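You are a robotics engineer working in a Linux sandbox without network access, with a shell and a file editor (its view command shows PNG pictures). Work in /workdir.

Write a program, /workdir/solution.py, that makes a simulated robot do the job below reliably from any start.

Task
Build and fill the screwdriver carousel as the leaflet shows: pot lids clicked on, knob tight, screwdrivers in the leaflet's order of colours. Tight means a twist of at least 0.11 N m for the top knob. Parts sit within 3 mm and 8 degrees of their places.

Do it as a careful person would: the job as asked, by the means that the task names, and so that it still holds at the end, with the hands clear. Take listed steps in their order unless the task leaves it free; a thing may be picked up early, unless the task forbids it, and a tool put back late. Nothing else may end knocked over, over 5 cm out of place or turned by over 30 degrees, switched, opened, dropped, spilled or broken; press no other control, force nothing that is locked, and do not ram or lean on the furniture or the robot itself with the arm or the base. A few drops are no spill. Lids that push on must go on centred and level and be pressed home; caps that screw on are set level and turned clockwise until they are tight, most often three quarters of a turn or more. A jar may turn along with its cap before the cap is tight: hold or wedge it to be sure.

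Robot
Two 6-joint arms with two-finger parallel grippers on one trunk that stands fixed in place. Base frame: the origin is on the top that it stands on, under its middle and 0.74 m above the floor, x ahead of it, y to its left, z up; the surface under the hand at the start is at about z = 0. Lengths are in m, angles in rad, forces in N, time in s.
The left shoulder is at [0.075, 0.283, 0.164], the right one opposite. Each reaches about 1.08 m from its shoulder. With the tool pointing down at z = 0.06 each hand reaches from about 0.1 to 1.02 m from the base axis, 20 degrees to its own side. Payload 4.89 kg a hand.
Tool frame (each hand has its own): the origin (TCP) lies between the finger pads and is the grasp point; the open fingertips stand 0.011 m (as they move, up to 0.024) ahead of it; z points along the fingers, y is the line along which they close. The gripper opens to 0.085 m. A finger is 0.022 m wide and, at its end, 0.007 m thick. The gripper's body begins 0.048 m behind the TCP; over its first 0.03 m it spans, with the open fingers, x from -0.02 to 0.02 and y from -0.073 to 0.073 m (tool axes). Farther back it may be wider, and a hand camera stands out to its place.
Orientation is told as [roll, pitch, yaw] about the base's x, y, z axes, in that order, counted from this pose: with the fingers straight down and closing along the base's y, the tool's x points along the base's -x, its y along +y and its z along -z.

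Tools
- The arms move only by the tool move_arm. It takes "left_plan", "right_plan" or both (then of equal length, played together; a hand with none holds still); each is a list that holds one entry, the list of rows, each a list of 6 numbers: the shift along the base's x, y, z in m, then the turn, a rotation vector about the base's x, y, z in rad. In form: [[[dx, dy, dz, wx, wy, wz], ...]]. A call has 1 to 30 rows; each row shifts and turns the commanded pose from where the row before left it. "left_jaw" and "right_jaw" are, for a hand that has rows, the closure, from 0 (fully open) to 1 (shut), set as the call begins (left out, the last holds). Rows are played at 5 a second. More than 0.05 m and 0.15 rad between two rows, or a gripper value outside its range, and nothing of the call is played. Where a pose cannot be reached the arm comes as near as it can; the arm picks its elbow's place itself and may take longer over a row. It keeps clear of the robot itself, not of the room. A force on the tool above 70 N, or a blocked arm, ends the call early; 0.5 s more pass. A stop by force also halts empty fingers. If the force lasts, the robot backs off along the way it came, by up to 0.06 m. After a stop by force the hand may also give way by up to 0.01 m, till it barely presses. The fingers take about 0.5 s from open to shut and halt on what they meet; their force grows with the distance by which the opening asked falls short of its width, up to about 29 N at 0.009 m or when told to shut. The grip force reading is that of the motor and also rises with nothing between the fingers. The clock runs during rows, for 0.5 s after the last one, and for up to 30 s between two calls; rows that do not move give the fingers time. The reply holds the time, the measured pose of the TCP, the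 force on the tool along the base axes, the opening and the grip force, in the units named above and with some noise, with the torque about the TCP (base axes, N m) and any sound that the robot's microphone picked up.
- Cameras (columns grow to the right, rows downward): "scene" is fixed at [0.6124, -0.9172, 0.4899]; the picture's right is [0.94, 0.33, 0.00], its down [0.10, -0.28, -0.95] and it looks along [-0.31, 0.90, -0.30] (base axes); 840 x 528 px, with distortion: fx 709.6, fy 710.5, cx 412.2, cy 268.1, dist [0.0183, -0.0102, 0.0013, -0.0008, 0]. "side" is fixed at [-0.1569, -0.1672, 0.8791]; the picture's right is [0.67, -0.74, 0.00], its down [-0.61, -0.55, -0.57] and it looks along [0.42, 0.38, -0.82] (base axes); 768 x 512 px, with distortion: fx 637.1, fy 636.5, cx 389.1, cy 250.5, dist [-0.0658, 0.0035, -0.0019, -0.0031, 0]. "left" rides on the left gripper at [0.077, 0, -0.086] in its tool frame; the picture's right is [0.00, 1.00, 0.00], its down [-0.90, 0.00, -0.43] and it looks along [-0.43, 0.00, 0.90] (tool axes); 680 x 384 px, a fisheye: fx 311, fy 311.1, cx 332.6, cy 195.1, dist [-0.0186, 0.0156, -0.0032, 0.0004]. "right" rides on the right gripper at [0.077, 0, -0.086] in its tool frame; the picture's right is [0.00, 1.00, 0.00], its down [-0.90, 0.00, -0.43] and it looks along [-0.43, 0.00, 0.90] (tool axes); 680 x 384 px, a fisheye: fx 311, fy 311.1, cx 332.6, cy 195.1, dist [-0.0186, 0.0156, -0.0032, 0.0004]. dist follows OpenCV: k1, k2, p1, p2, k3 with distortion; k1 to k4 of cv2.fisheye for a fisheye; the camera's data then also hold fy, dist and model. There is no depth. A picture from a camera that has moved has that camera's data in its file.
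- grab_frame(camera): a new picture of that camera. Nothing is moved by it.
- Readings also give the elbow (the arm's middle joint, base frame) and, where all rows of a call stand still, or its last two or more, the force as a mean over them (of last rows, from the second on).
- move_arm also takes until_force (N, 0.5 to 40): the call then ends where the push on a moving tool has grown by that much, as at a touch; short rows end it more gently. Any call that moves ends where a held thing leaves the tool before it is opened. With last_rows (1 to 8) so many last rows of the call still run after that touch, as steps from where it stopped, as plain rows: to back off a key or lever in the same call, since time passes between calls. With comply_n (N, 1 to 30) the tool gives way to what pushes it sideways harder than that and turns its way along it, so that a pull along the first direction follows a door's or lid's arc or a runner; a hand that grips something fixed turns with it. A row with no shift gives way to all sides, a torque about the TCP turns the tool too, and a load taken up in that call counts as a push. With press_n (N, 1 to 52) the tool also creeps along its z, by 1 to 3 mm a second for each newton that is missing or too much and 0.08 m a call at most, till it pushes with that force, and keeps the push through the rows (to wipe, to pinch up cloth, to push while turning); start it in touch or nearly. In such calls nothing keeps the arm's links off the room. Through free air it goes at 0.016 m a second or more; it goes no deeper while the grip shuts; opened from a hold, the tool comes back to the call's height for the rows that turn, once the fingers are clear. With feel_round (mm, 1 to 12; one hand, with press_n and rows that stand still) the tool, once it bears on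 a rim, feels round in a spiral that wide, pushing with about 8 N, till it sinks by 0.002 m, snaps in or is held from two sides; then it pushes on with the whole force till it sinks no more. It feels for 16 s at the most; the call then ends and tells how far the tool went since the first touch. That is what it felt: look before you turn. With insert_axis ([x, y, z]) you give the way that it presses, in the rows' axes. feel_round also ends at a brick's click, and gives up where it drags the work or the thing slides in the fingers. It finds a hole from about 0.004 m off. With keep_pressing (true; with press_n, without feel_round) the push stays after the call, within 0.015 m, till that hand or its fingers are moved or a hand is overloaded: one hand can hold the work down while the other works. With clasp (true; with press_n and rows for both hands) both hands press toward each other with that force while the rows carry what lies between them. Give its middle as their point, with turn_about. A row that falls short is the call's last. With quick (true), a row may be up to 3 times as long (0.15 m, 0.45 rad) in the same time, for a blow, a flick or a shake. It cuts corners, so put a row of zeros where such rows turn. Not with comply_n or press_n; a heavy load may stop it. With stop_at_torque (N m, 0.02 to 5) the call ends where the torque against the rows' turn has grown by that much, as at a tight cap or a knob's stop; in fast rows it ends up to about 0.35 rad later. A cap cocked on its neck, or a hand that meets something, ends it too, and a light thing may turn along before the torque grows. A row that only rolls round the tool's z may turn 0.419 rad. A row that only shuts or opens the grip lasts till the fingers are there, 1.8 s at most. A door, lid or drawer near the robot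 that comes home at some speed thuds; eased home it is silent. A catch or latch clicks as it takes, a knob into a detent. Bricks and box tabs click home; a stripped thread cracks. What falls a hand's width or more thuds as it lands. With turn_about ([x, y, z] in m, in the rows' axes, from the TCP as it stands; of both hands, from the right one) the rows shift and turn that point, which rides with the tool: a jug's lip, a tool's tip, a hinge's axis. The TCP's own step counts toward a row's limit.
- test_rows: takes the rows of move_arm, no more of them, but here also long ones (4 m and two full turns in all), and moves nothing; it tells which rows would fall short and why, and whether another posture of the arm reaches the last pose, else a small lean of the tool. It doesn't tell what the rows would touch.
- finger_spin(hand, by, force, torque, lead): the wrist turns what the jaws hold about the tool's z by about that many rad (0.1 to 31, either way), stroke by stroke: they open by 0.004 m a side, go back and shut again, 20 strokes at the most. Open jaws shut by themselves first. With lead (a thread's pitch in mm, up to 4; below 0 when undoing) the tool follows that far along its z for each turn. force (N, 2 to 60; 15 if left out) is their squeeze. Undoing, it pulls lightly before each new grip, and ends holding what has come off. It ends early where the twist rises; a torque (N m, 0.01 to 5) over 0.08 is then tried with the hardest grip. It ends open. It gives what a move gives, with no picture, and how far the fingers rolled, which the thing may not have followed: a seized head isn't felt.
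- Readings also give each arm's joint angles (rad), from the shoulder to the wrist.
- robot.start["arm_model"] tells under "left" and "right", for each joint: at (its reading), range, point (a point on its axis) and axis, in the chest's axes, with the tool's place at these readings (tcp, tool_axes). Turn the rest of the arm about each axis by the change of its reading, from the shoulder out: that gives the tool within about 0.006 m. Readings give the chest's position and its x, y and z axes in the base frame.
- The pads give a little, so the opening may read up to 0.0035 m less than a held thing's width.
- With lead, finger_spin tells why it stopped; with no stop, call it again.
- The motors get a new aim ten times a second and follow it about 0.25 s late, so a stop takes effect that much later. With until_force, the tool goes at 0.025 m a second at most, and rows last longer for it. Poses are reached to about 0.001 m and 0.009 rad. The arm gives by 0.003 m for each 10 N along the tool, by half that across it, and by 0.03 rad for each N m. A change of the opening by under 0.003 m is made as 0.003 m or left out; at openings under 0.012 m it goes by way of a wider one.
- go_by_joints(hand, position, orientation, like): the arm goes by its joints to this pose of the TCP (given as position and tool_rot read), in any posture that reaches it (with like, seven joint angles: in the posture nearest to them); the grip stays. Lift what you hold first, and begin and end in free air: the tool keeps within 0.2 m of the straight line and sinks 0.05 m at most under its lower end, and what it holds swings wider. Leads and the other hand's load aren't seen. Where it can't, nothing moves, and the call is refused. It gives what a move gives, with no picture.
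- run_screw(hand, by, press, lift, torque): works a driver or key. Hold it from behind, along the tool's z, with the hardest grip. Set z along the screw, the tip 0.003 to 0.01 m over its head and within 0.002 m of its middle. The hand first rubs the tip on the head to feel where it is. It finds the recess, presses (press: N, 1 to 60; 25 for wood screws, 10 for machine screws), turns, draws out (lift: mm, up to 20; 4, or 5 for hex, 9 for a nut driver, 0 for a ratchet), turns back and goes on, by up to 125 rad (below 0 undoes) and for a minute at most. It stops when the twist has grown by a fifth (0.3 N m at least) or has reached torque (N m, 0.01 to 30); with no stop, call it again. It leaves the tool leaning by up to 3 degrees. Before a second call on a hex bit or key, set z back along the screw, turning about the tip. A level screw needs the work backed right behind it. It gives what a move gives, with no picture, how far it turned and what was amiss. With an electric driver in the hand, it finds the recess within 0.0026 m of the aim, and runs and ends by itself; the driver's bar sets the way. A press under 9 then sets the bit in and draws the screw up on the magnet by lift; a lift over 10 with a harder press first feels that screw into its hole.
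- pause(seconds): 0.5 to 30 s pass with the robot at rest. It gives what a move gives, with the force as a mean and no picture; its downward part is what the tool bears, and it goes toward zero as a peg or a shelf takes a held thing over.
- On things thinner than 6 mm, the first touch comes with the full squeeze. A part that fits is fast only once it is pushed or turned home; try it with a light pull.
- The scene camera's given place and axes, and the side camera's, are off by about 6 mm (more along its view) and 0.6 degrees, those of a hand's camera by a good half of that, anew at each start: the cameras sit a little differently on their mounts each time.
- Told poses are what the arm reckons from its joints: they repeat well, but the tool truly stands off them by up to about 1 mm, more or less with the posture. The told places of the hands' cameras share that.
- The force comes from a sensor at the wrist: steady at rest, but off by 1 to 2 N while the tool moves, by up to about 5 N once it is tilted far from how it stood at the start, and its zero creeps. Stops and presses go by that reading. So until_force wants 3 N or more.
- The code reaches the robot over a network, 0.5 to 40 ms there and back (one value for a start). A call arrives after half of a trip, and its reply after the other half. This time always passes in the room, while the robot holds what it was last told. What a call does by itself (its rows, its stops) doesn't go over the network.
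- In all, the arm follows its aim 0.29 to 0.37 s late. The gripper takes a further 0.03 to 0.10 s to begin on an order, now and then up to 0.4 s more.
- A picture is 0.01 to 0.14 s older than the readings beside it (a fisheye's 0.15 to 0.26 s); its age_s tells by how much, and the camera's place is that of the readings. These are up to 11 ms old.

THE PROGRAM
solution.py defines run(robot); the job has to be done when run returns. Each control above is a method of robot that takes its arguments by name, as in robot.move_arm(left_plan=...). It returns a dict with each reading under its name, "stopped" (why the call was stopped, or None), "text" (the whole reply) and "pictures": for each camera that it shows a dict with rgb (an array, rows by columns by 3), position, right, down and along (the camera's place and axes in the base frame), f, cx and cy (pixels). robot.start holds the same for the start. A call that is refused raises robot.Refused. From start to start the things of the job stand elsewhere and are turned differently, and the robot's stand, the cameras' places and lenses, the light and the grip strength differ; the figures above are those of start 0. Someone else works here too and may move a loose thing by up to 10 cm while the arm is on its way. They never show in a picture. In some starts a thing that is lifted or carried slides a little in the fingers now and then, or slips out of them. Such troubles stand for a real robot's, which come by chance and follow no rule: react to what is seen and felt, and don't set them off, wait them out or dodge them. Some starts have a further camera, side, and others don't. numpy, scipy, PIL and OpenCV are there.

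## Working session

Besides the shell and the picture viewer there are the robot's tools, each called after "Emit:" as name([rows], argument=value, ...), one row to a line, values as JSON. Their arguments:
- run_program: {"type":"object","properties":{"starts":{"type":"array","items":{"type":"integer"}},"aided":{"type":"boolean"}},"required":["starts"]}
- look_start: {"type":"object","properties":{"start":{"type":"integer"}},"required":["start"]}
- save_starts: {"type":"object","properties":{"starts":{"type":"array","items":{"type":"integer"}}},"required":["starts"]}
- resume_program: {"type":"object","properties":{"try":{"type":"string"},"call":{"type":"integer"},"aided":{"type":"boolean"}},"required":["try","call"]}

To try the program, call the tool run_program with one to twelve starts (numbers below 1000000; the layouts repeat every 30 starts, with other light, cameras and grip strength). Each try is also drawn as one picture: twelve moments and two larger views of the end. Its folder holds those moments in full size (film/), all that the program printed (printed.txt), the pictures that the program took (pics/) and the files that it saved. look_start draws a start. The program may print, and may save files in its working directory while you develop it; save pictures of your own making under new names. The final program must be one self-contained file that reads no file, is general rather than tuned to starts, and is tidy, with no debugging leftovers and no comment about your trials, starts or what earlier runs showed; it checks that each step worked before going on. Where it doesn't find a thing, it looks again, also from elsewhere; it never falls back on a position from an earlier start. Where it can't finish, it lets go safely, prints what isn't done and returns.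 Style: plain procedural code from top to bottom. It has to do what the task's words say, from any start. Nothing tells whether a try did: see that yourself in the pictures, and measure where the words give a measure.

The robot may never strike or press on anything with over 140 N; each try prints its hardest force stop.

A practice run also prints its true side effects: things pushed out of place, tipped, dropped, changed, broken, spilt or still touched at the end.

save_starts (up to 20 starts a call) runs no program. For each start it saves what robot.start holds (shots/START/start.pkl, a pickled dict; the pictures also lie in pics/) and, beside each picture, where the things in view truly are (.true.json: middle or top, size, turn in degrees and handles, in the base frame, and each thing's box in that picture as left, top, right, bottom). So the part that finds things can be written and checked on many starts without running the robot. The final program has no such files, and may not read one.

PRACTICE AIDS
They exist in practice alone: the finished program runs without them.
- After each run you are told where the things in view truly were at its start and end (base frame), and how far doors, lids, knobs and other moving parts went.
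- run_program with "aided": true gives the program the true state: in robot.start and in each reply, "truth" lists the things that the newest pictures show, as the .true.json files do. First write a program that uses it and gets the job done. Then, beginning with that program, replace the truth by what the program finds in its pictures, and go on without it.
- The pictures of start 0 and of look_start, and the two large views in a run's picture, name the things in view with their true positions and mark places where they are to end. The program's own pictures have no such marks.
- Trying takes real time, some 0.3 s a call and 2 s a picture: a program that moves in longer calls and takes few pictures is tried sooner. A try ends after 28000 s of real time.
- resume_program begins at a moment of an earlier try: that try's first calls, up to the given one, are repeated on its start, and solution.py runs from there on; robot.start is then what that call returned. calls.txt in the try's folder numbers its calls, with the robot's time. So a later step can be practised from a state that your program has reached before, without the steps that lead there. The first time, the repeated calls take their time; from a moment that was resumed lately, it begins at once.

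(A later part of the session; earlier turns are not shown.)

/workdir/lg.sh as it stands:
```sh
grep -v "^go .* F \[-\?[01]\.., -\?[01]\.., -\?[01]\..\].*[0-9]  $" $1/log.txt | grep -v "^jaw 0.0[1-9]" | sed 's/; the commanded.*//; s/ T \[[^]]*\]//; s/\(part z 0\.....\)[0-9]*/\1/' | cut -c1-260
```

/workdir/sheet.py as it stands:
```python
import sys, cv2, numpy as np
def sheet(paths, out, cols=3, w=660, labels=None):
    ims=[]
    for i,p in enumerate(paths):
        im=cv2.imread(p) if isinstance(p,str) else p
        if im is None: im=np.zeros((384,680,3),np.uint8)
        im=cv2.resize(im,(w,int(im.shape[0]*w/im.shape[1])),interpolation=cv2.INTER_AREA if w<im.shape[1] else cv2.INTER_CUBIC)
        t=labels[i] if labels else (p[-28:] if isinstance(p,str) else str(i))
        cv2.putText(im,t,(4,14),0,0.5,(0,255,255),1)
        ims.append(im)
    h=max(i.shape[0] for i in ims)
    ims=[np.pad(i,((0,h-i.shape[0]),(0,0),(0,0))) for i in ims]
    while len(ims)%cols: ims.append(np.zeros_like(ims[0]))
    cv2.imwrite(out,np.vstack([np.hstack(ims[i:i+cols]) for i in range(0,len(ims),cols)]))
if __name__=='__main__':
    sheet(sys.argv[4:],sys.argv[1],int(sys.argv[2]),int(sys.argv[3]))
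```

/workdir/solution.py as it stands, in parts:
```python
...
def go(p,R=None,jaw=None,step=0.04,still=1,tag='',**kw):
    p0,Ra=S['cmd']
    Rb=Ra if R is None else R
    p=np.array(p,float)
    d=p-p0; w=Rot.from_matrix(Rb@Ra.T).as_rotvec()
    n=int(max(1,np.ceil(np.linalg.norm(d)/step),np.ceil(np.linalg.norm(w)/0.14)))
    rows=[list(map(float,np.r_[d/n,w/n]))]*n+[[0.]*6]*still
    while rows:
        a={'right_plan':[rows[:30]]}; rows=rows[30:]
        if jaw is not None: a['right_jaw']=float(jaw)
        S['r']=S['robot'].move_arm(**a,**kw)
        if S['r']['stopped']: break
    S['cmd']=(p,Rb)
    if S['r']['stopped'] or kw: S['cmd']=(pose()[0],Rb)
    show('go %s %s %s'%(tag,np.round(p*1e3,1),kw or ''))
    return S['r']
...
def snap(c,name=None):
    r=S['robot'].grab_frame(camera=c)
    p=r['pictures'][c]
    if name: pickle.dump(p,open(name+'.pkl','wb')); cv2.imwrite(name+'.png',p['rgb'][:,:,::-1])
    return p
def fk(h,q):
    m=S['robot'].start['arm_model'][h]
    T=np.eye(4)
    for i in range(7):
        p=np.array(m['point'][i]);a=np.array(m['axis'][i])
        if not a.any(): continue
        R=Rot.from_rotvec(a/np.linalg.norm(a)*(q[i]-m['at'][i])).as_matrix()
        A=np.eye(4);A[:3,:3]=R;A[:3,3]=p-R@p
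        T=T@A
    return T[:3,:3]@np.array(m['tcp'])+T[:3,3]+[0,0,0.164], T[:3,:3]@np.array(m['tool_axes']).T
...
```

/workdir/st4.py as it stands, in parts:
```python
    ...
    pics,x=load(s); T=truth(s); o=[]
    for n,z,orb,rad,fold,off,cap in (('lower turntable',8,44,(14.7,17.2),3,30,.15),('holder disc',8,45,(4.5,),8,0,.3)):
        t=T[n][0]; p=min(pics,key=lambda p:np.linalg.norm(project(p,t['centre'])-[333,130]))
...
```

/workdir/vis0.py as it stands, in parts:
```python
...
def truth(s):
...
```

```bash
cd /workdir; for r in 007 010 011 012; do echo == $r; sh lg.sh runs/${r}_start0 | cut -c1-190 | head -34; done
```

```text
== 007
go  [261.3 423.7 220. ]  t 15.4 [260.5 423.8 220. ] [  0.2 -28.  134.7] F [-0.7, 0.1, -0.6] w 0.05 0.1  ["right joints allow a turn about the tool's z of: [4.189, -1.745]"]
go  [261.3 423.7  60. ]  t 17.5 [260.9 423.8  59.5] [ -0.2 -27.8 134.9] F [-1.0, 0.6, -0.2] w 0.05 0.0  ["right joints allow a turn about the tool's z of: [4.189, -1.745]"]
go  [261.3 423.7  20. ] {'until_force': 6} t 19.9 [260.6 424.   26.5] [  0.4 -27.7 134.7] F [-0.7, 0.6, -0.2] w 0.05 0.1 stopped in row 2 (right hand): the force on the tool changed by as mu
jaw 0.0000 t 22.0 [260.7 423.9  26.6] [  0.3 -27.7 134.7] F [-1.0, 0.0, -0.5] w 0.0311 29.1  ["right joints allow a turn about the tool's z of: [4.189, -1.745]"]
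go  [260.6 424.  226.5]  t 23.9 [260.6 423.8 226.8] [  0.3 -27.7 134.7] F [-1.3, 0.3, -1.3] w 0.0311 28.8  ["right joints allow a turn about the tool's z of: [4.189, -1.745]"]
go  [283.7 106.1 226.6]  t 26.4 [283.6 106.  226.8] [  0.4 -27.8  89.7] F [-0.8, 0.5, -1.3] w 0.0311 28.4  ["right joints allow a turn about the tool's z of: [3.665, -2.269]"]
go  [283.7 106.1 163.6]  t 27.9 [283.7 106.4 163.8] [  0.  -27.9  90. ] F [-0.3, 0.3, -0.8] w 0.0311 28.5  ["right joints allow a turn about the tool's z of: [3.665, -2.269]"]
go  [283.7 106.1 148.6] {'until_force': 6} t 29.6 [283.8 106.7 148.4] [  0.  -27.9  90. ] F [-0.8, 0.3, -0.4] w 0.0311 29.0  ["right joints allow a turn about the tool's z of: [3.665, -2.269
part z 0.1218
go  [283.7 106.1 138.6] {'until_force': 6} t 30.9 [284.1 105.5 138.8] [  0.  -27.9  90. ] F [-0.1, 0.5, -0.6] w 0.0311 28.7  ["right joints allow a turn about the tool's z of: [3.665, -2.269
part z 0.1122
go  [283.7 106.1 126.6] {'until_force': 6} t 32.4 [284.2 106.3 126.7] [ -0.1 -27.8  90. ] F [1.4, -1.5, -0.2] w 0.0311 28.5  ["right joints allow a turn about the tool's z of: [3.665, -2.269
part z 0.1001
go  [283.7 106.1  96.6] {'until_force': 6} t 34.8 [284.1 106.2  96.7] [ -0.2 -27.9  90. ] F [0.7, 0.3, -0.4] w 0.0311 28.7 stopped in row 8 (right hand): the force on the tool changed by as 
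part z 0.0701
go  [284.1  82.7 140.8]  t 37.5 [284.2  82.8 141.1] [ -0.2 -27.9  90. ] F [-0.3, 0.6, -0.2] w 0.0455 0.0  ["right joints allow a turn about the tool's z of: [3.665, -2.269]"]
go  [284.1  82.7 310.8]  t 39.4 [283.4  82.3 311.8] [ -0.2 -27.8  90. ] F [-0.6, 0.4, -0.2] w 0.0455 0.1  ["right joints allow a turn about the tool's z of: [3.665, -2.269]"]
go  [446.6  76.2 220. ]  t 41.3 [446.9  76.3 219.6] [ -0.2 -28.   52.1] F [0.6, 0.3, 0.0] w 0.0395 0.0  ["right joints allow a turn about the tool's z of: [3.142, -2.793]"]
go  [446.6  76.2  64.8]  t 43.1 [446.6  76.1  64.9] [ -0.2 -28.   52.1] F [0.1, -0.1, 0.0] w 0.0395 0.1  ["right joints allow a turn about the tool's z of: [3.142, -2.793]"]
go  [446.6  76.2  24.8] {'until_force': 6} t 45.7 [446.7  76.2  29.5] [ -0.1 -28.   52.1] F [0.3, 0.4, 0.5] w 0.0395 0.4 stopped in row 2 (right hand): the force on the tool changed by as mu
jaw 0.0000 t 47.1 [446.8  76.3  30.6] [ -0.2 -28.1  52.1] F [0.7, 0.4, 2.4] w 0.0269 29.1  ["right joints allow a turn about the tool's z of: [3.142, -2.793]"]
go  [446.7  76.2 189.5]  t 48.8 [446.8  75.9 189.4] [ -0.2 -28.   52.1] F [0.3, 0.0, -1.2] w 0.0269 28.8  ["right joints allow a turn about the tool's z of: [3.142, -2.793]"]
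go  [284.1 107.1 190.6]  t 50.7 [284.2 107.2 190.4] [ -0.4 -28.1  90.1] F [0.0, 0.4, -1.5] w 0.0269 28.9  ["right joints allow a turn about the tool's z of: [3.665, -2.269]"]
go  [284.1 107.1 167.6]  t 52.0 [284.1 107.6 167.1] [ -0.4 -28.1  90. ] F [-0.4, 0.8, -0.9] w 0.0269 28.7  ["right joints allow a turn about the tool's z of: [3.665, -2.269]"]
go  [284.1 107.1 152.6] {'until_force': 6} t 53.7 [284.2 107.5 152.2] [ -0.5 -28.1  90. ] F [-0.8, 0.4, -0.7] w 0.0269 28.7  ["right joints allow a turn about the tool's z of: [3.665, -2.269
part z 0.1216
go  [284.1 107.1 142.6] {'until_force': 6} t 55.0 [283.9 106.1 142.5] [ -0.5 -28.   90. ] F [0.9, -0.5, -1.0] w 0.0269 28.8  ["right joints allow a turn about the tool's z of: [3.665, -2.269
part z 0.1118
go  [284.1 107.1 130.6] {'until_force': 6} t 56.5 [284.3 106.3 132.8] [ -0.4 -28.1  90. ] F [-0.6, -0.7, -1.7] w 0.0269 29.0 stopped in row 4 (right hand): the force on the tool changed by a
part z 0.1022
go  [284.3  82.8 176.9]  t 59.2 [284.6  83.2 177.5] [ -0.4 -28.1  90. ] F [-0.4, 0.5, -0.6] w 0.0399 0.0  ["right joints allow a turn about the tool's z of: [3.665, -2.269]"]
go  [284.3  82.8 306.9]  t 60.9 [284.2  83.  307. ] [ -0.4 -28.1  90. ] F [-0.7, 0.2, -0.6] w 0.0399 0.0  ["right joints allow a turn about the tool's z of: [3.665, -2.269]"]
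== 010
jaw 0.0000 t 66.5 [337.7 -20.7  34.3] [  0.   -0.2 146.2] F [-0.2, 0.1, 0.8] w 0.0273 28.8  
part z 0.0198
jaw 0.0000 t 82.1 [203.9   0.2  34.5] [  0.   -0.2 146.1] F [0.1, -0.2, 0.7] w 0.028 28.9  
part z 0.0206
jaw 0.0000 t 105.0 [123.3 147.9  32.9] [   0.1   -0.5 -179.6] F [-0.4, -0.1, 0.3] w 0.0273 28.7  
part z 0.0193
jaw 0.0000 t 135.8 [159.3 -64.8  24.7] [   0.2   -0.5 -179.6] F [-0.2, 0.1, 0.2] w 0.0308 28.8  
part z 0.0380
part z 0.0361
part z 0.0342
go  [319.7  89.2  56.8]  t 146.3 [319.7  89.3  57.9] [  0.   -0.3 146.2] F [-0.4, -0.1, 3.0] w 0.0308 28.6  
part z 0.0332
go  [319.7  89.2  54.8]  t 147.4 [319.9  89.4  57.7] [  0.   -0.3 146.2] F [-0.6, -0.2, 5.6] w 0.0308 29.1  
part z 0.033
go  [319.7  89.2  52.8]  t 148.4 [320.1  89.6  57.4] [ -0.1  -0.3 146.2] F [-0.7, -0.3, 9.8] w 0.0308 28.4  
part z 0.0327
go  [319.7  89.2  50.8]  t 149.5 [320.2  89.3  57.3] [ -0.2  -0.3 146.3] F [-0.7, -0.2, 14.6] w 0.0308 28.7  
part z 0.0326
go  [319.7  89.2  48.8]  t 150.6 [320.5  89.6  57.1] [ -0.3  -0.2 146.3] F [-1.0, -0.1, 19.3] w 0.0308 28.6  
part z 0.0324
go  [319.7  89.2  46.8]  t 151.6 [320.6  90.2  55.9] [ -0.3  -0.2 146.3] F [-1.9, -0.7, 21.8] w 0.0308 28.9  ['heard: snap']
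part z 0.0312
go  [320.6  90.2  55.9]  t 152.7 [320.7  90.3  56.4] [  0.   -0.3 146.2] F [-0.4, 0.3, 2.0] w 0.0308 28.9  
jaw 0.0000 t 156.5 [320.5  89.8  76.1] [  0.   -0.3 146.2] F [-0.1, -0.6, 0.1] w 0.0 23.5  
go  [320.6  90.2  55.9] {'until_force': 5} t 158.3 [320.8  90.4  65.3] [  0.   -0.3 146.2] F [-0.3, -0.4, 2.0] w 0.0 18.8 stopped in row 6 (right hand): TOUCH
go  [320.8  90.4  63.3]  t 159.3 [320.9  90.6  65. ] [ -0.1  -0.3 146.2] F [-0.5, -0.8, 4.9] w 0.0 19.1  
go  [320.8  90.4  61.3]  t 160.4 [320.7  90.7  64.8] [ -0.2  -0.2 146.2] F [-0.2, -1.2, 9.2] w 0.0 19.1  
go  [320.8  90.4  59.3]  t 161.4 [321.1  90.8  64.2] [ -0.3  -0.3 146.3] F [-1.1, -0.4, 14.3] w 0.0 18.5  
go  [320.8  90.4  57.3]  t 162.5 [321.2  91.3  64.2] [ -0.3  -0.2 146.2] F [-0.8, -2.1, 16.4] w 0.0 19.1  
go  [320.8  90.4  55.3]  t 163.6 [321.6  91.3  64.3] [ -0.4  -0.2 146.3] F [-1.9, -1.7, 21.3] w 0.0 19.3  
go  [320.8  90.4  53.3]  t 164.6 [321.7  91.4  64.2] [ -0.5  -0.2 146.2] F [-1.1, -1.4, 25.7] w 0.0 19.2  
go  [320.8  90.4  51.3]  t 165.7 [321.9  91.7  64.1] [ -0.6  -0.1 146.2] F [-1.3, -1.9, 30.3] w 0.0 18.8  
go  [320.8  90.4  49.3]  t 166.7 [322.2  92.3  63.9] [ -0.6  -0.1 146.2] F [-1.9, -2.8, 34.6] w 0.0 19.0  
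jaw 0.0000 t 174.5 [133.7   0.   25.4] [   0.1   -0.2 -179.6] F [-0.6, -0.4, 0.6] w 0.0304 29.1  
== 011
jaw 0.0000 t 20.9 [260.4 423.9  26.2] [ -0.2 -27.8 124.8] F [-1.0, 0.4, -0.5] w 0.0333 28.2  
go  [284.4 106.3  34.2] {'until_force': 5} t 33.2 [284.5 105.9  38.3] [ -0.2 -28.1  90.2] F [-0.7, 0.6, 0.6] w 0.0329 28.2 stopped in row 4 (right hand): TOUCH
part z 0.0121
jaw 0.0000 t 43.4 [446.8  76.8  31.5] [  0.1 -28.2  51.8] F [0.4, -0.6, 0.2] w 0.0269 28.9  
go  [283.8 107.5 141.5]  t 50.4 [284.2 107.2 141.3] [ -0.2 -27.9  89.8] F [3.1, 1.3, -0.1] w 0.0269 28.9  
go  [283.8 107.5  55.5]  t 53.5 [284.  107.4  55.9] [ -0.2 -28.   89.7] F [3.0, 2.2, 0.0] w 0.0269 28.7  
go  [283.8 107.5  48.5] {'until_force': 5} t 55.0 [284.1 107.2  52.3] [ -0.1 -28.1  89.7] F [0.2, 0.3, 0.5] w 0.0269 28.4 stopped in row 5 (right hand): TOUCH
part z 0.0207
jaw 0.0000 t 66.2 [336.8 -20.   34.8] [ -0.2  -0.2 145.8] F [-0.2, -0.5, 0.9] w 0.0273 28.3  
go  [321.8  90.3  54.8] {'until_force': 6} t 72.9 [320.8  90.2  59.2] [ -0.4   0.  149.7] F [-0.1, 0.1, 0.5] w 0.0273 28.9 stopped in row 6 (right hand): TOUCH
part z 0.0244
jaw 0.0000 t 81.8 [204.    0.8  34.1] [ -0.4   0.1 145.6] F [0.3, -0.1, 0.5] w 0.028 28.8  
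go  [245.8  89.3  54.1] {'until_force': 6} t 90.8 [246.5  89.5  58.2] [-0.3  0.  30.1] F [-0.3, -0.3, 0.6] w 0.028 29.1 stopped in row 6 (right hand): TOUCH
part z 0.0241
jaw 0.0000 t 103.5 [121.9 147.7  34.3] [ -0.4  -0.1 180. ] F [-0.1, 0.0, 0.5] w 0.0273 28.4  
go  [284.3 154.   54.3] {'until_force': 6} t 118.1 [284.6 153.5  59. ] [ -0.2   0.  -90.1] F [0.2, -0.1, 1.6] w 0.0273 28.9 stopped in row 6 (right hand): TOUCH
part z 0.0247
jaw 0.0000 t 134.6 [158.7 -66.1  26.3] [ -0.2  -0.2 179.7] F [-0.1, -0.6, 1.3] w 0.0308 28.7  
go  [320.9  90.1  66.3] {'until_force': 5} t 141.6 [319.9  90.5  72. ] [ -0.3  -0.2 149.9] F [-0.1, -0.6, 1.9] w 0.0308 28.6 stopped in row 6 (right hand): TOUCH
part z 0.0456
go  [319.9  90.5  70. ]  t 142.8 [320.   90.6  71.8] [ -0.4  -0.2 149.9] F [0.1, -0.6, 4.6] w 0.0308 28.5  
part z 0.0455
go  [319.9  90.5  68. ]  t 143.8 [320.3  90.9  71.3] [ -0.4  -0.2 149.9] F [-0.2, -0.8, 8.9] w 0.0308 29.7  
part z 0.045
go  [319.9  90.5  66. ]  t 144.9 [320.3  90.9  71.1] [ -0.5  -0.1 149.9] F [0.4, -1.0, 12.2] w 0.0308 28.9  
part z 0.0447
go  [319.9  90.5  64. ]  t 145.9 [320.9  91.1  70.7] [ -0.5  -0.1 149.9] F [-0.1, -2.0, 17.3] w 0.0308 29.3  
part z 0.0443
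go  [319.9  90.5  62. ]  t 147.0 [321.   91.1  69.7] [ -0.6  -0.1 149.9] F [-0.5, -1.1, 19.2] w 0.0308 29.2  ['heard: snap']
part z 0.0433
go  [321.   91.1  69.7]  t 148.1 [320.9  90.8  70.3] [ -0.3  -0.1 149.9] F [1.0, -0.6, 3.2] w 0.0308 28.4  
jaw 0.0000 t 157.3 [133.    0.1  25.3] [ -0.2  -0.1 180. ] F [0.0, 0.2, 0.5] w 0.0304 28.8  
go  [245.9  90.2  65.3] {'until_force': 5} t 167.6 [245.2  91.5  74. ] [-0.4 -0.3 30. ] F [-0.7, -0.4, 2.3] w 0.0304 28.9 stopped in row 4 (right hand): TOUCH
part z 0.0486
== 012
  settle 0 [-1.3 -0.9 -0.9] [-0.29  1.37 -0.18]
  settle 1 [ 0.2 -0.3  0.2] [ 0.23 -0.    0.27]
  settle 2 [ 0.   0.4 -0.5] [ 0.17  0.   -0.3 ]
  settle 3 [-0.1  0.7  0.8] [-0.29 -0.17  0.27]
  settle 4 [ 0.5 -0.5 -0.3] [ 0.17  0.   -0.3 ]
  settle 5 [ 0.5 -0.5 -0.3] [ 0.17  0.   -0.3 ]
  settle 6 [-1.1  0.3 -0.3] [ 0.23 -0.    0.27]
  settle 7 [ 0.5 -0.1  0.3] [-0.4   0.29  0.22]
go  [284.  111.6 150. ] {'until_force': 4} t 285.4 [284.4 111.7 157.4] [ 0.1 -0.3 90.2] F [0.8, -0.2, -1.0] w 0.0273 28.6 stopped in row 5 (right hand): TOUCH
finger_spin  t 327.6 [284.4 111.9 154.9] [  0.3  -0.1 -57.9] F [0.0, -0.2, 0.3] w 0.0413 0.0  ['fingers rolled: 12.008', 'strokes: 5']
finger_spin  t 376.7 [284.3 111.4 153.4] [  0.7  -0.2 -25.1] F [-0.6, -0.1, -0.5] w 0.0413 0.0  ['fingers rolled: 12.008', 'strokes: 5']
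finger_spin  t 426.1 [284.8 112.7 151.4] [ 0.2 -0.7  6.7] F [-0.2, 0.0, 0.2] w 0.0413 0.0  ['fingers rolled: 12.008', 'strokes: 5']
finger_spin  t 452.8 [284.3 111.4 150.6] [  0.2  -0.4 -34.1] F [-0.1, 0.0, 0.3] w 0.0409 0.1 the twist at the wrist rose to the torque asked for ['fingers rolled: 3.927', 'strokes: 4', 'stop
{'stopped': 'the twist at the wrist rose to the torque asked for', 'text': 't: 452.8\nleft_position: [0.0135, 0.1697, 0.7216]\nleft_tool_rot: [-0.003, 0.0, -1.201]\nleft_contact_force: [0.8,
```

```bash
cd /workdir; python3 sheet.py v/a.png 3 600 runs/011_start0/{tt,p0a,pe,l0b,l0c,cola,colb,disca,discb,ka}.png runs/013_start0/{green0,green2}.png; ls runs/007_start0 runs/004_start0 | tr '\n' ' '
```

```text
runs/004_start0: brg.pkl calls.txt col_a.pkl col_b.pkl disc_a.pkl disc_b.pkl film film.png foot.pkl knob_a.pkl knob_b.pkl lid_a.pkl lid_b.pkl pics pot_a.pkl pot_b.pkl printed.txt sd_a.pkl sd_b.pkl solution.py sp_a.pkl sp_b.pkl sp_c.pkl tt_a.pkl tt_b.pkl  runs/007_start0: b0.pkl b0.png b1.pkl b1.png b1c.pkl b1c.png b1s.pkl b1s.png b2.pkl b2.png b3.pkl b3.png b3c.pkl b3c.png b4.pkl b4.png b4c.pkl b4c.png b4s.pkl b4s.png b5.pkl b5.png calls.txt film film.png log.txt pics printed.txt solution.py t0.pkl t0.png t1.pkl t1.png t1c.pkl t1c.png t2.pkl t2.png t2c.pkl t2c.png t3.pkl t3.png t4.pkl t4.png t4c.pkl t4c.png t4s.pkl t4s.png t5.pkl t5.png 
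```

View /workdir/v/a.png

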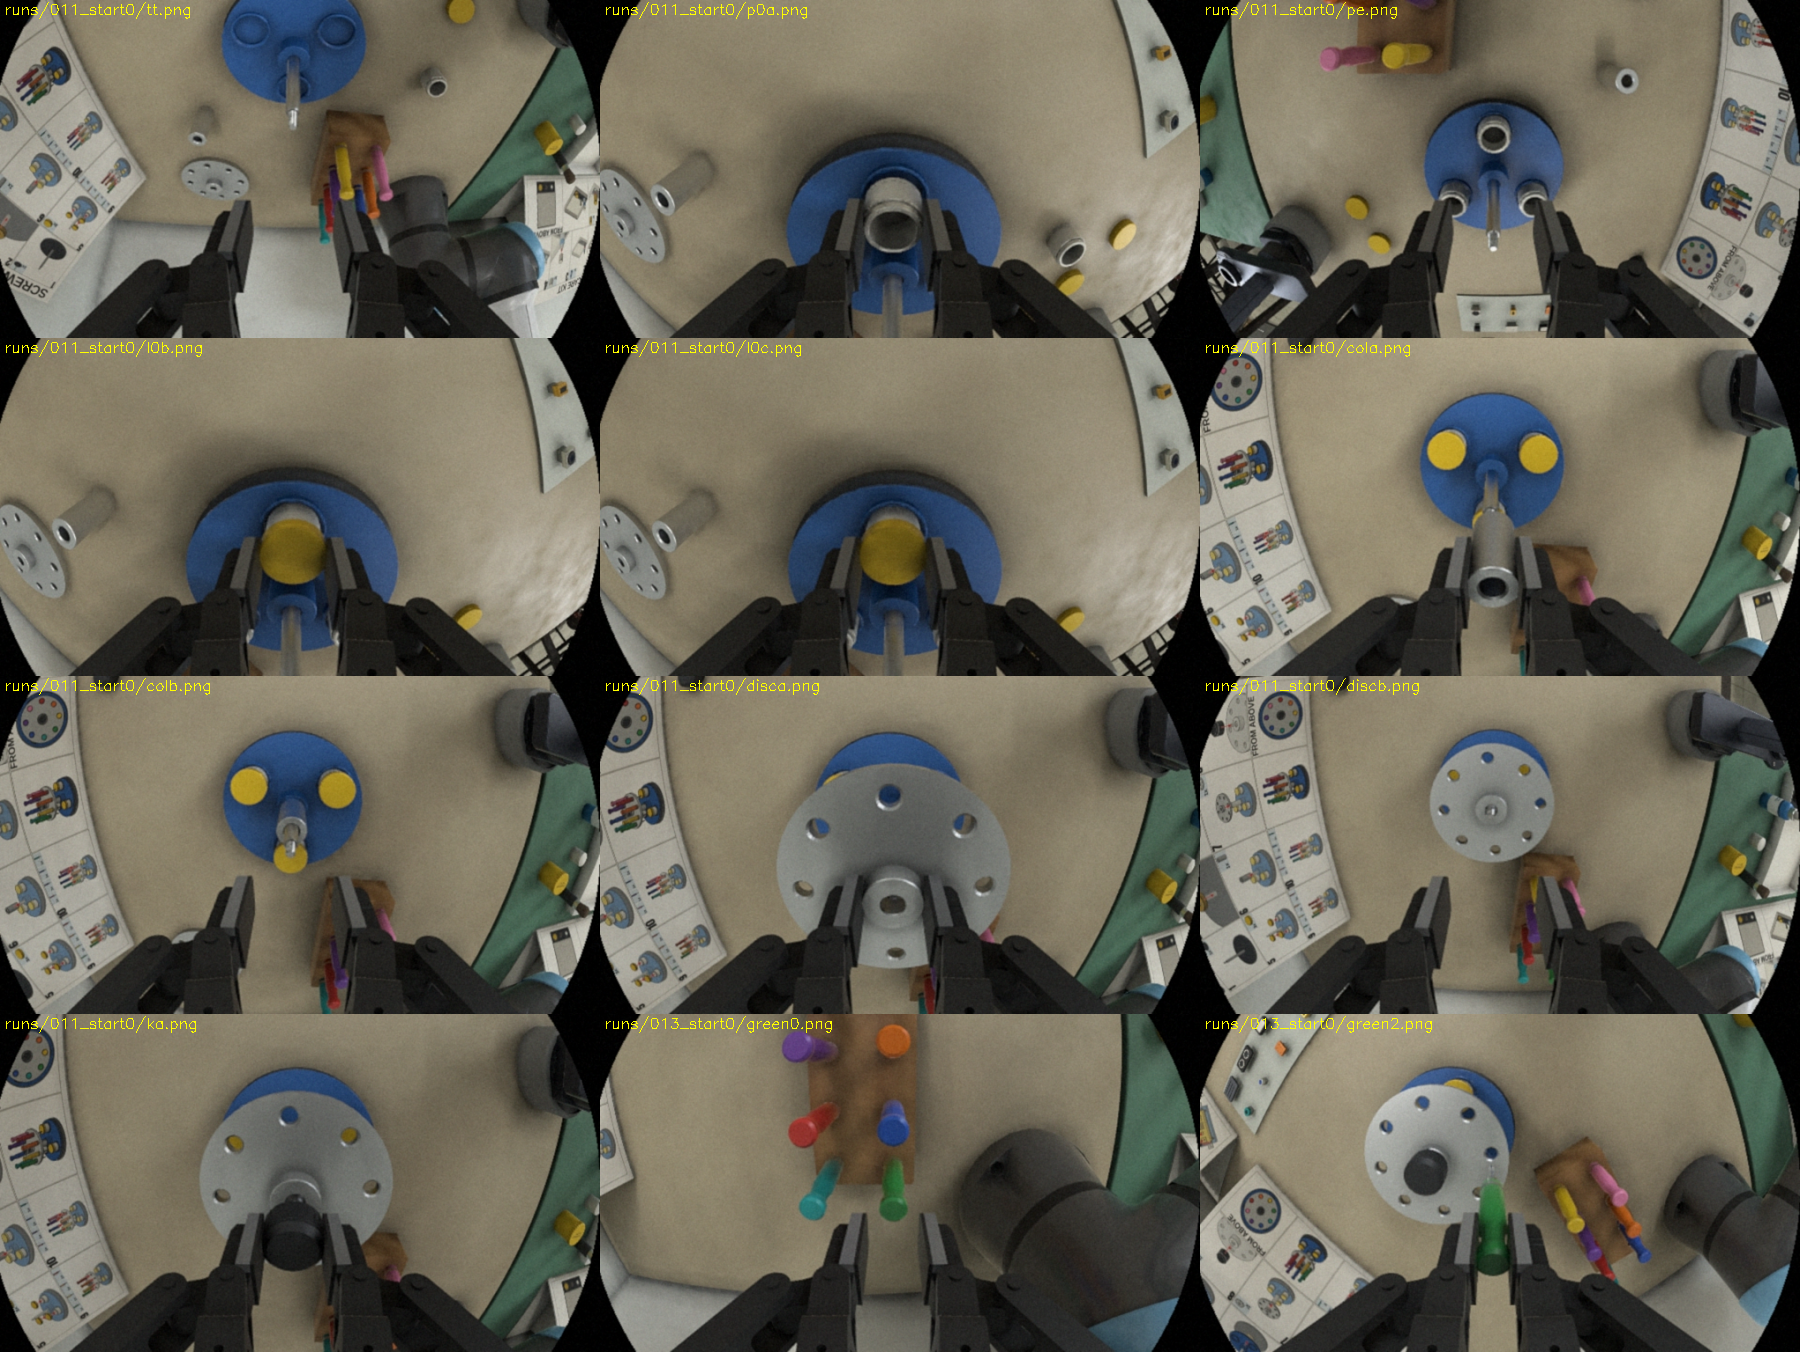

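```bash
cd /workdir; grep -h -o "stopped in row.*" runs/*/log.txt | cut -c1-330 | sed 's/row [0-9]*/row N/' | sort | uniq -c | sort -rn | head -8; grep -h "^{'stopped" runs/012_start0/log.txt | cut -c1-1500 | head -1; sh lg.sh runs/013_start0 | cut -c1-200 | tail -22
```

```text
     17 stopped in row N (right hand): TOUCH; the commanded pose now lies on the row's line, as far along as the tool got 
      3 stopped in row N (right hand): the torque grew by the amount asked; the commanded pose is now the measured one 
      2 stopped in row N (right hand): TOUCH; the commanded pose now lies on the row's line, as far along as the tool got ['stops so far: 1, the hardest at 73 N']
      1 stopped in row N (right hand): the force on the tool passed its limit at 73 N (the readings are from after the stop); the commanded pose is now the measured one ['stops so far: 1, the hardest at 73 N']
      1 stopped in row N (right hand): the force on the tool changed by as much as was asked; the commanded pose now lies on the row's line, as far along as the tool got ["right joints allow a turn about the tool's z of: [4.189, -1.745]", "stopped in row 2 (right hand): the force on the tool changed by as much as was asked; the commande
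      1 stopped in row N (right hand): the force on the tool changed by as much as was asked; the commanded pose now lies on the row's line, as far along as the tool got ["right joints allow a turn about the tool's z of: [3.665, -2.269]", "stopped in row 8 (right hand): the force on the tool changed by as much as was asked; the commande
      1 stopped in row N (right hand): the force on the tool changed by as much as was asked; the commanded pose now lies on the row's line, as far along as the tool got ["right joints allow a turn about the tool's z of: [3.665, -2.269]", "stopped in row 4 (right hand): the force on the tool changed by as much as was asked; the commande
      1 stopped in row N (right hand): the force on the tool changed by as much as was asked; the commanded pose now lies on the row's line, as far along as the tool got ["right joints allow a turn about the tool's z of: [3.142, -2.793]", "stopped in row 2 (right hand): the force on the tool changed by as much as was asked; the commande
{'stopped': 'the twist at the wrist rose to the torque asked for', 'text': 't: 452.8\nleft_position: [0.0135, 0.1697, 0.7216]\nleft_tool_rot: [-0.003, 0.0, -1.201]\nleft_contact_force: [0.8, 0.0, -0.9]\nleft_mean force: [0.54, -0.02, -0.89]\nleft_wrist_torque: [0.03, 0.11, 0.02]\nleft_width: 0.0851\nleft_grip_force: 0.0\nleft_joint angles: [1.196, 0.0, 0.0, 0.298, 0.3, 1.567, -0.005]\nleft_elbow: [0.0541, 0.4169, 0.589]\nright_position: [0.2843, 0.1114, 0.1506]\nright_tool_rot: [0.004, -0.007, -0.596]\nright_contact_force: [-0.1, 0.0, 0.3]\nright_mean force: [-0.25, 0.03, 0.37]\nright_wrist_torque: [-0.01, -0.01, 0.02]\nright_width: 0.0409\nright_grip_force: 0.1\nright_joint angles: [0.939, 0.269, 0.0, 1.782, 2.056, 1.578, 1.538]\nright_elbow: [0.121, -0.325, 0.574]\nchest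 position: [-0.0, -0.0001, 0.164]\nchest axes: [[1.0, 0.0, 0.0], [0.0, 1.0, 0.0], [0.0, 0.0, 1.0]]\nstops so far: 1, the hardest at 73 N\nfingers rolled: 3.927\nstrokes: 4\nstopped: the twist at the wrist rose to the torque asked for', 't': 452.8, 'left_position': [0.0135, 0.1697, 0.7216], 'left_tool_rot': [-0.003, 0.0, -1.201], 'left_contact_force': [0.8, 0.0, -0.9], 'left_mean force': [0.54, -0.02, -0.89], 'left_wrist_torque': [0.03, 0.11, 0.02], 'left_width': 0.0851, 'left_grip_force': 0.0, 'left_joint angles': [1.196, 0.0, 0.0, 0.298, 0.3, 1.567, -0.005], 'left_elbow': [0.0541, 0.4169, 0.589], 'right_position': [0.2843, 0.1114, 0.1506], 'right_tool_rot': [0.004, -0.007, -0.596], 'right_contact_force': [-
jaw 0.0000 t 457.6 [284.2 111.5 147.2] [ 0.  0. 60.] F [0.0, -0.6, 1.0] w 0.028 29.0  
move_arm  t 458.8 [284.2 111.5 147.2] [ 0.  -0.1 58.2] F [-0.2, -0.8, 0.2] w 0.028 29.2  
move_arm  t 460.1 [284.2 111.5 147.2] [ 0.  -0.1 55.8] F [-0.3, -0.3, 0.4] w 0.028 28.8  
move_arm  t 461.4 [284.2 111.5 147.2] [ 0.  -0.1 53.6] F [-0.6, -0.3, 0.3] w 0.028 29.2  
move_arm  t 462.6 [284.2 111.6 147.2] [ 0.  -0.1 51.6] F [-0.1, -0.5, 0.3] w 0.028 29.1  
move_arm  t 463.9 [284.2 111.6 147.2] [ 0.  -0.1 48.9] F [0.1, 0.0, 0.3] w 0.028 28.6  
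move_arm  t 465.1 [284.2 111.6 147.2] [ 0.  -0.1 46.7] F [-0.5, -0.4, 0.1] w 0.0276 28.7  
move_arm  t 466.4 [284.2 111.6 147.2] [ 0.1 -0.1 44.6] F [-0.3, -0.3, 0.4] w 0.0276 28.6  
move_arm  t 467.6 [284.2 111.6 147.2] [ 0.1 -0.1 42.3] F [-0.5, -0.5, 0.4] w 0.0276 28.9  
move_arm  t 469.6 [285.1 112.1 146.1] [ 0.  -0.4 32.4] F [0.5, 0.7, 0.4] w 0.0276 28.5 stopped in row 8 (right hand): the torque grew by the amount asked
move_arm  t 470.7 [285.1 112.2 146.1] [-0.1 -0.5 31.6] F [-0.3, 0.2, 1.2] w 0.0276 28.5 stopped in row 3 (right hand): the torque grew by the amount asked
move_arm  t 471.7 [285.4 112.3 146. ] [-0.2 -0.6 30.3] F [0.8, 0.9, 0.6] w 0.0276 28.6 stopped in row 3 (right hand): the torque grew by the amount asked
jaw 0.0000 t 481.1 [195.5 356.  112.5] [ 0.1  0.2 84.9] F [-0.3, 0.1, 1.0] w 0.0143 28.7  
go  [249.5 140.3 160. ] {'until_force': 4} t 489.2 [249.5 140.6 208.8] [ 0.  -0.4 49.9] F [-0.5, 0.4, 1.8] w 0.0143 28.5 stopped in row 4 (right hand): TOUCH
jaw 0.0000 t 497.9 [229.1 226.5 112.7] [ 0.2  0.  85.3] F [-0.5, -0.3, 0.5] w 0.0143 28.5  
go  [239.2 107.5 160. ] {'until_force': 4} t 505.4 [238.6 107.5 208.9] [-0.1  0.  95. ] F [-0.1, -0.2, 1.2] w 0.0143 28.6 stopped in row 4 (right hand): TOUCH
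jaw 0.0000 t 515.8 [189.1 272.4 112.3] [ 0.1  0.1 84.9] F [-0.7, -0.4, 0.6] w 0.0143 28.3  
go  [255.1  76.9 160. ] {'until_force': 4} t 524.1 [255.3  78.1 208.7] [ -0.2  -0.4 140. ] F [-0.3, -0.3, 1.7] w 0.0143 28.6 stopped in row 4 (right hand): TOUCH
go  [255.3  78.1 278.7]  t 526.7 [254.9  77.2 278.3] [ -0.2  -0.4 140. ] F [-0.6, -0.7, 0.0] w 0.0241 0.1  ['heard: thud']
jaw 0.0000 t 533.2 [236.3 310.5 112.7] [ 0.2  0.3 84.8] F [-0.4, -0.3, 0.6] w 0.0143 28.6  
go  [287.9  66.6 160. ] {'until_force': 4} t 543.7 [288.7  66.3 171.3] [ 0.1 -0.2  5. ] F [-0.3, -0.7, 0.9] w 0.0143 29.0 stopped in row 12 (right hand): TOUCH
```

```bash
cd /workdir; python3 - <<'E'
from vis0 import *
for s in range(30):
    T=truth(s); f=lambda n:np.array(T[n][0]['centre'][:2])*1e3 if n in T else np.array([np.nan]*2)
    sd=np.array([t[0]['centre'][:2] for n,t in T.items() if 'screwdriver' in n])*1e3
    d=lambda p:np.linalg.norm(p-[60,-420],axis=-1)
    print(s,'disc %.0f brg %.0f col %.0f sd %.0f | sd-left %.0f  sd-foot %.0f'%(d(f('holder disc')),d(f('thrust bearing')),d(f('column')),d(sd).max(),np.linalg.norm(sd-[60,420],axis=1).min(),np.linalg.norm(sd-f('carousel foot'),axis=1).min()),len(sd),end='\n' if s%2 else '    ')
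print(T['red screwdriver'],T['holder disc'])
E
```

```text
0 disc 854 brg 871 col 713 sd 792 | sd-left 149  sd-foot 127 8    1 disc 918 brg 719 col 485 sd 805 | sd-left 190  sd-foot 126 8
2 disc 882 brg 823 col 680 sd 822 | sd-left 168  sd-foot 152 8    3 disc 816 brg 426 col 596 sd 792 | sd-left 154  sd-foot 109 8
4 disc 869 brg 772 col 582 sd 812 | sd-left 138  sd-foot 240 8    5 disc 792 brg 876 col 576 sd 806 | sd-left 180  sd-foot 120 8
6 disc 861 brg 564 col 588 sd 857 | sd-left 173  sd-foot 168 8    7 disc 894 brg 701 col 755 sd 834 | sd-left 132  sd-foot 159 8
8 disc 831 brg 537 col 504 sd 795 | sd-left 187  sd-foot 104 8    9 disc 869 brg 516 col 567 sd 836 | sd-left 140  sd-foot 164 8
10 disc 859 brg 708 col 565 sd 830 | sd-left 195  sd-foot 125 8    11 disc 833 brg 898 col 594 sd 838 | sd-left 159  sd-foot 148 8
12 disc 860 brg 709 col 479 sd 818 | sd-left 143  sd-foot 141 8    13 disc 804 brg 853 col 571 sd 698 | sd-left 176  sd-foot 151 8
14 disc 834 brg 917 col 619 sd 868 | sd-left 127  sd-foot 145 8    15 disc 875 brg 524 col 472 sd 827 | sd-left 169  sd-foot 149 8
16 disc 874 brg 744 col 479 sd 823 | sd-left 135  sd-foot 151 8    17 disc 874 brg 592 col 576 sd 868 | sd-left 134  sd-foot 138 8
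18 disc 855 brg 761 col 507 sd 838 | sd-left 239  sd-foot 124 8    19 disc 888 brg 543 col 522 sd 829 | sd-left 169  sd-foot 140 8
20 disc 802 brg 859 col 738 sd 804 | sd-left 169  sd-foot 119 8    21 disc 792 brg 866 col 714 sd 810 | sd-left 202  sd-foot 114 8
22 disc 984 brg 884 col 619 sd 935 | sd-left 158  sd-foot 169 8    23 disc 917 brg 755 col 597 sd 821 | sd-left 204  sd-foot 136 8
24 disc 874 brg 627 col 672 sd 793 | sd-left 194  sd-foot 111 8    25 disc 823 brg 443 col 449 sd 834 | sd-left 131  sd-foot 158 8
26 disc 895 brg 872 col 495 sd 817 | sd-left 216  sd-foot 126 8    27 disc 826 brg 842 col 782 sd 819 | sd-left 153  sd-foot 147 8
28 disc 862 brg 714 col 566 sd 806 | sd-left 177  sd-foot 137 8    29 disc 813 brg 710 col 457 sd 838 | sd-left 157  sd-foot 153 8
[{'name': 'red screwdriver', 'centre': [0.262, 0.352, 0.06], 'size': [0.015, 0.015, 0.108], 'yaw': -84.0, 'tilt': 0, 'foot_top_z': [0.006, 0.114], 'box': [297, 229, 309, 275]}] [{'name': 'holder disc', 'centre': [0.362, 0.335, 0.01], 'size': [0.116, 0.116, 0.02], 'yaw': -89.0, 'tilt': 0, 'foot_top_z': [0.0, 0.02], 'box': [334, 275, 406, 309]}]
```

```bash
mkdir -p /workdir/src; cd /workdir; cat > src/main.py <<'E'
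"""Build and fill the screwdriver carousel with the right arm and its hand camera.

Lengths are in mm and angles in degrees, save where they go to or come from the robot.
The hand's orientation is a heading (where its camera looks) and a tilt (fingers forward).
A part's place is the middle of its underside.
"""
import cv2
import numpy as np
from scipy.optimize import least_squares
from scipy.spatial.transform import Rotation

# The leaflet's order, which runs counter-clockwise as seen from above.
COLOURS = ['green', 'yellow', 'orange', 'red', 'pink', 'purple', 'blue', 'teal']
STEPS = ['bearing', 'turntable'] + 3 * ['pot'] + 3 * ['lid'] + ['column', 'disc', 'knob'] + COLOURS

# Hue and its span, lowest and highest saturation, lowest and highest value,
# in a picture that is balanced on the table's colour.
PAINTS = {
    'table': (38, 11, .145, .33, .5, 1.8), 'bare': (38, 13, .1, .31, .55, 1.8),
    'grey': (0, 999, -1, .14, .9, 9), 'slate': (0, 999, -1, .2, -1, .8),
    'dark': (0, 999, -1, 9, -1, .68), 'brass': (42, 9, .4, .74, .5, 9),
    'red': (3, 11, .55, 9, .4, 9), 'orange': (24, 8, .67, 9, .55, 9),
    'yellow': (48, 9, .66, 9, .6, 9), 'green': (125, 32, .38, 9, .3, 9),
    'teal': (180, 20, .42, 9, .35, 9), 'blue': (226, 22, .35, 9, .35, 9),
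    'purple': (276, 22, .35, 9, .35, 9), 'pink': (336, 19, .3, .56, .65, 9),
}

# bodies: cylinders (radius, height); width: where it is gripped; low: the fingertips' height on it;
# seat: its height in the carousel; entry: the height at which it first meets its seat;
# rims: outlines, each the paint inside it and its circles (radius, height);
# signs: rings (height, inner radius, outer radius, paint, whether that paint is wanted there).
PARTS = {
    'foot': dict(
        bodies=[(70, 12), (5, 132)], seat=0,
        rims=[('slate', [(70, 10), (70, 1), (68.5, 12)])],
        signs=[(12, 15, 66, 'slate', True), (6, 76, 84, 'slate', False)]),
    'bearing': dict(
        bodies=[(17, 9)], width=34, low=1, seat=12, entry=132,
        rims=[('brass', [(17, 8.5), (17, .5)])],
        signs=[(9, 8, 15, 'brass', True), (9, 0, 3.5, 'dark', True), (4, 22, 26, 'bare', True)]),
    'turntable': dict(
        bodies=[(68, 8), (14, 26)], width=28, low=9, seat=21, entry=132,
        rims=[('blue', [(68, 4), (68, 0)])],
        signs=[(4, 20, 65, 'blue', True), (2, 73, 81, 'blue', False)]),
    'pot': dict(
        bodies=[(14, 24)], width=28, low=9, seat=25, entry=29,
        rims=[('dark', [(10.1, 24)])],
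        signs=[(24, 0, 8, 'dark', True), (24, 10.5, 13, 'grey', True), (12, 23, 27, 'bare', True)]),
    'lid': dict(
        bodies=[(15.3, 9)], width=30.6, low=2, seat=45, entry=49,
        rims=[('yellow', [(15.3, 8.5), (15.3, .5)])],
        signs=[(9, 5, 13, 'yellow', True), (9, 0, 5, 'yellow', True), (4, 20, 24, 'bare', True)]),
    'column': dict(
        bodies=[(11, 49)], width=22, low=24, seat=47, entry=132,
        rims=[('dark', [(5.3, 49)]), (None, [(11, 48.5), (11, .5)])],
        signs=[(49, 0, 3.5, 'dark', True), (49, 6.5, 10, 'grey', True), (49, 13, 16, 'dark', False),
               (24, 0, 6, 'dark', False), (0, 24, 30, 'bare', True)]),
    'disc': dict(
        bodies=[(58, 8), (14, 20)], width=28, low=10, seat=96, entry=132,
        rims=[('grey', [(58, 8), (58, 0)])],
        signs=[(8, 18, 38, 'grey', True), (8, 51, 56, 'grey', True), (4, 64, 72, 'grey', False)]),
    'knob': dict(
        bodies=[(14, 19)], width=28, low=3, seat=123, entry=132,
        rims=[('dark', [(14, 17), (14, 1), (12, 19)])],
        signs=[(17, 0, 11, 'dark', True), (3, 0, 11, 'dark', True), (9, 22, 26, 'bare', True)]),
}
PARTS.update({colour: dict(
    bodies=[(7.5, 108)], width=15, low=81, seat=66, entry=104, rest=6,
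    rims=[(colour, [(7.5, 107), (7.5, 101)]), (colour, [(7, 39)])],
    signs=[(108, 0, 6, colour, True), (78, 0, 4, colour, True), (50, 0, 4, colour, True),
           (108, 10, 14, colour, False)]) for colour in COLOURS})

DOWN = np.diag([-1., 1, -1])
UP = np.array([0., 0, 1])
WORK_MIDDLE = np.array([310., 190, 0])
S = {}


# ---------------------------------------------------------------- moving

def unit(angle):
    angle = np.radians(angle)
    return np.stack([np.cos(angle), np.sin(angle), 0 * angle], -1)


def bearing_of(vector):
    return np.degrees(np.arctan2(vector[1], vector[0]))


def wrap(angle, period=360):
    return (angle + period / 2) % period - period / 2


def lean(heading, tilt):
    return Rotation.from_euler('ZY', [heading, -tilt], degrees=True).as_matrix() @ DOWN


def level(point, height):
    return np.array([point[0], point[1], height], float)


def apart(a, b):
    return np.hypot(a[0] - b[0], a[1] - b[1])


def fingertip(width):
    """How far the fingertips stand ahead of the TCP at an opening."""
    return 11 + 57.15 * (np.sqrt(1 - (width / 114.3 - .092) ** 2) - .759)


def wrist(tcp, axes):
    """The right arm's three wrist housings, its swing, and how much reach it has to spare."""
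    centre = tcp - 242 * axes[:, 2]
    swing = bearing_of(centre - S['shoulder']) - np.degrees(np.arcsin(134 / max(apart(centre, S['shoulder']), 134)))
    side = unit(swing + 90)
    link = np.cross(axes[:, 2], side)
    middle = centre - 100 * link / np.linalg.norm(link)
    first = middle - 127 * side
    return np.array([centre, middle, first]), swing, 790 - np.linalg.norm(first - S['shoulder'])


def record(reply):
    S['reply'] = reply
    S['tcp'] = 1000 * np.array(reply['right_position'])
    S['axes'] = Rotation.from_euler('xyz', reply['right_tool_rot']).as_matrix() @ DOWN
    S['force'] = np.array(reply.get('right_mean force', reply['right_contact_force']))
    S['width'] = 1000 * reply['right_width']
    S['snapped'] |= any(line.startswith('heard') and 'snap' in line for line in reply['text'].split('\n'))


def take_aim():
    """Take the measured pose for the commanded one."""
    S['aim'], S['aim_axes'] = S['tcp'], S['axes']
    swing = wrist(S['tcp'], S['axes'])[1]
    S['heading'] = swing + wrap(bearing_of(S['axes'][:, 1]) - 90 - swing)
    S['tilt'] = np.degrees(np.arcsin(S['axes'][:, 2] @ unit(S['heading'])))


def row(shift, start_axes, end_axes):
    return [float(value) for value in np.r_[shift / 1000, Rotation.from_matrix(end_axes @ start_axes.T).as_rotvec()]]


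def move(to, heading=None, tilt=None, width=None, step=40, touch=None):
    """Go straight to a pose. With touch (N), stop at a contact and return False."""
    heading = S['heading'] if heading is None else heading
    tilt = S['tilt'] if tilt is None else tilt
    way = to - S['aim']
    count = int(max(np.linalg.norm(way) / step, np.hypot(heading - S['heading'], tilt - S['tilt']) / 7.5)) + 1
    poses = [S['aim_axes']] + [lean(*angles) for angles in
                               np.linspace([S['heading'], S['tilt']], [heading, tilt], count + 1)[1:]]
    rows = [row(way / count, a, b) for a, b in zip(poses, poses[1:])] + 2 * [6 * [0.]]
    options = {} if touch is None else {'until_force': touch}
    if width is not None:
        options['right_jaw'] = 1 - width / 85
    for first in range(0, len(rows), 30):
        record(S['robot'].move_arm(right_plan=[rows[first:first + 30]], **options))
        stopped = S['reply']['stopped']
        if stopped and "row's line" in stopped:
            S['aim'] = S['aim'] + way * ((S['tcp'] - S['aim']) @ way) / (way @ way)
            S['aim_axes'] = poses[-1]
            return False
        if stopped:
            take_aim()
            raise RuntimeError(stopped)
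    S['aim'], S['aim_axes'], S['heading'], S['tilt'] = np.array(to, float), poses[-1], heading, tilt
    if np.linalg.norm(S['force']) < 2.5:
        if np.linalg.norm(S['tcp'] - to) > 6:
            take_aim()
            raise RuntimeError('the arm fell short')
        S['aim'] += .3 * (S['tcp'] - S['aim'])
    return True


def set_jaws(width):
    record(S['robot'].move_arm(right_plan=[3 * [6 * [0.]]], right_jaw=1 - width / 85))


def sink(height):
    """Go straight down to a height or till the tool rests on something; tell whether it got there."""
    free = S['force'][2]
    while not move(level(S['aim'], height), step=5, touch=4):
        move(S['aim'] - 1.5 * UP)
        if S['force'][2] - free > 2.5:
            return False
        if S['aim'][2] < height + .5:
            break
    return True


def rise(height):
    if height > S['aim'][2] + 45:
        move(S['aim'] + 40 * UP, step=15)
    if height > S['aim'][2]:
        move(level(S['aim'], height))


def travel(to, heading, tilt, width=None):
    """Go to a pose above the work; the hand turns over the carousel, where it has room."""
    rise(min(to[2], clear_height()))
    if abs(heading - S['heading']) + abs(tilt - S['tilt']) > 3:
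        hub = level(S['centre'], max(to[2], clear_height()))
        if apart(S['aim'], hub) > 70:
            move(hub, width=width)
        move(hub, heading, tilt, width)
    move(to, heading, tilt, width)


def clear_height():
    """The TCP's height at which the hand and its load pass over all the parts."""
    tallest = 174 if COLOURS[0] in S['done'] else 136
    load = -(lean(0, S['hold']['tilt']) @ S['hold']['offset'])[2] if S['hold'] else 28
    return tallest + load + 10


def park_left_arm():
    """Raise the left arm and swing it aside, along a path of joint angles."""
    model = S['robot'].start['arm_model']['left']
    waypoints = [S['reply']['left_joint angles'], [0, 0, 0, .4, .4, np.pi / 2, 0], [1.2, 0, 0, .3, .3, np.pi / 2, 0]]
    poses = []
    for start, end in zip(waypoints, waypoints[1:]):
        for angles in np.linspace(start, end, int(np.abs(np.subtract(end, start)).max() / .06) + 2):
            tcp, axes = np.array(model['tcp']), np.eye(3)
            for joint in reversed(range(7)):
                turn = Rotation.from_rotvec(np.array(model['axis'][joint]) * (angles[joint] - model['at'][joint]))
                tcp = turn.apply(tcp - model['point'][joint]) + model['point'][joint]
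                axes = turn.as_matrix() @ axes
            poses.append((1000 * tcp, axes))
    rows = [row(b[0] - a[0], a[1], b[1]) for a, b in zip(poses, poses[1:])]
    for first in range(0, len(rows), 30):
        record(S['robot'].move_arm(left_plan=[rows[first:first + 30]]))
    if S['reply']['left_position'][2] < .5:
        raise RuntimeError('the left arm is in the way')


# ---------------------------------------------------------------- seeing

def project(pic, points):
    seen = (points - pic['eye']) @ pic['axes'].T
    radius = np.hypot(seen[..., 0], seen[..., 1]) + 1e-9
    angle = np.arctan2(radius, seen[..., 2])
    scale = angle * np.polyval([*pic['dist'][::-1], 1], angle * angle) / radius
    return np.stack([pic['f'] * scale * seen[..., 0] + pic['cx'], pic['fy'] * scale * seen[..., 1] + pic['cy']], -1)


def sample(image, pixels):
    flat = pixels.reshape(-1, pixels.shape[-2], 2).astype(np.float32)
    return cv2.remap(image, flat, None, cv2.INTER_LINEAR).reshape(pixels.shape[:-1] + image.shape[2:])


def remount(pic, mount):
    """Correct a picture's told camera pose by a shift and a turn in the camera's own axes."""
    eye, axes = pic['told']
    pic['eye'] = eye + mount[:3] @ axes
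    pic['axes'] = Rotation.from_rotvec(mount[3:6], degrees=True).as_matrix().T @ axes


def grid(middle, half, step):
    offsets = np.arange(-round(half / step), round(half / step) + 1) * step
    return middle + np.stack([*np.meshgrid(offsets, offsets), np.zeros(2 * offsets.shape)], -1)


def unhidden(pic):
    """A mask of the pixels that lie inside the lens and are not covered by the fingers."""
    rows, columns = np.indices(pic['rgb'].shape[:2])
    mask = (np.hypot(columns - pic['cx'], rows - pic['cy']) < 1.03 * pic['f']) & (rows > 1) & (rows < len(rows) - 19)
    mask = mask.astype(np.float32)
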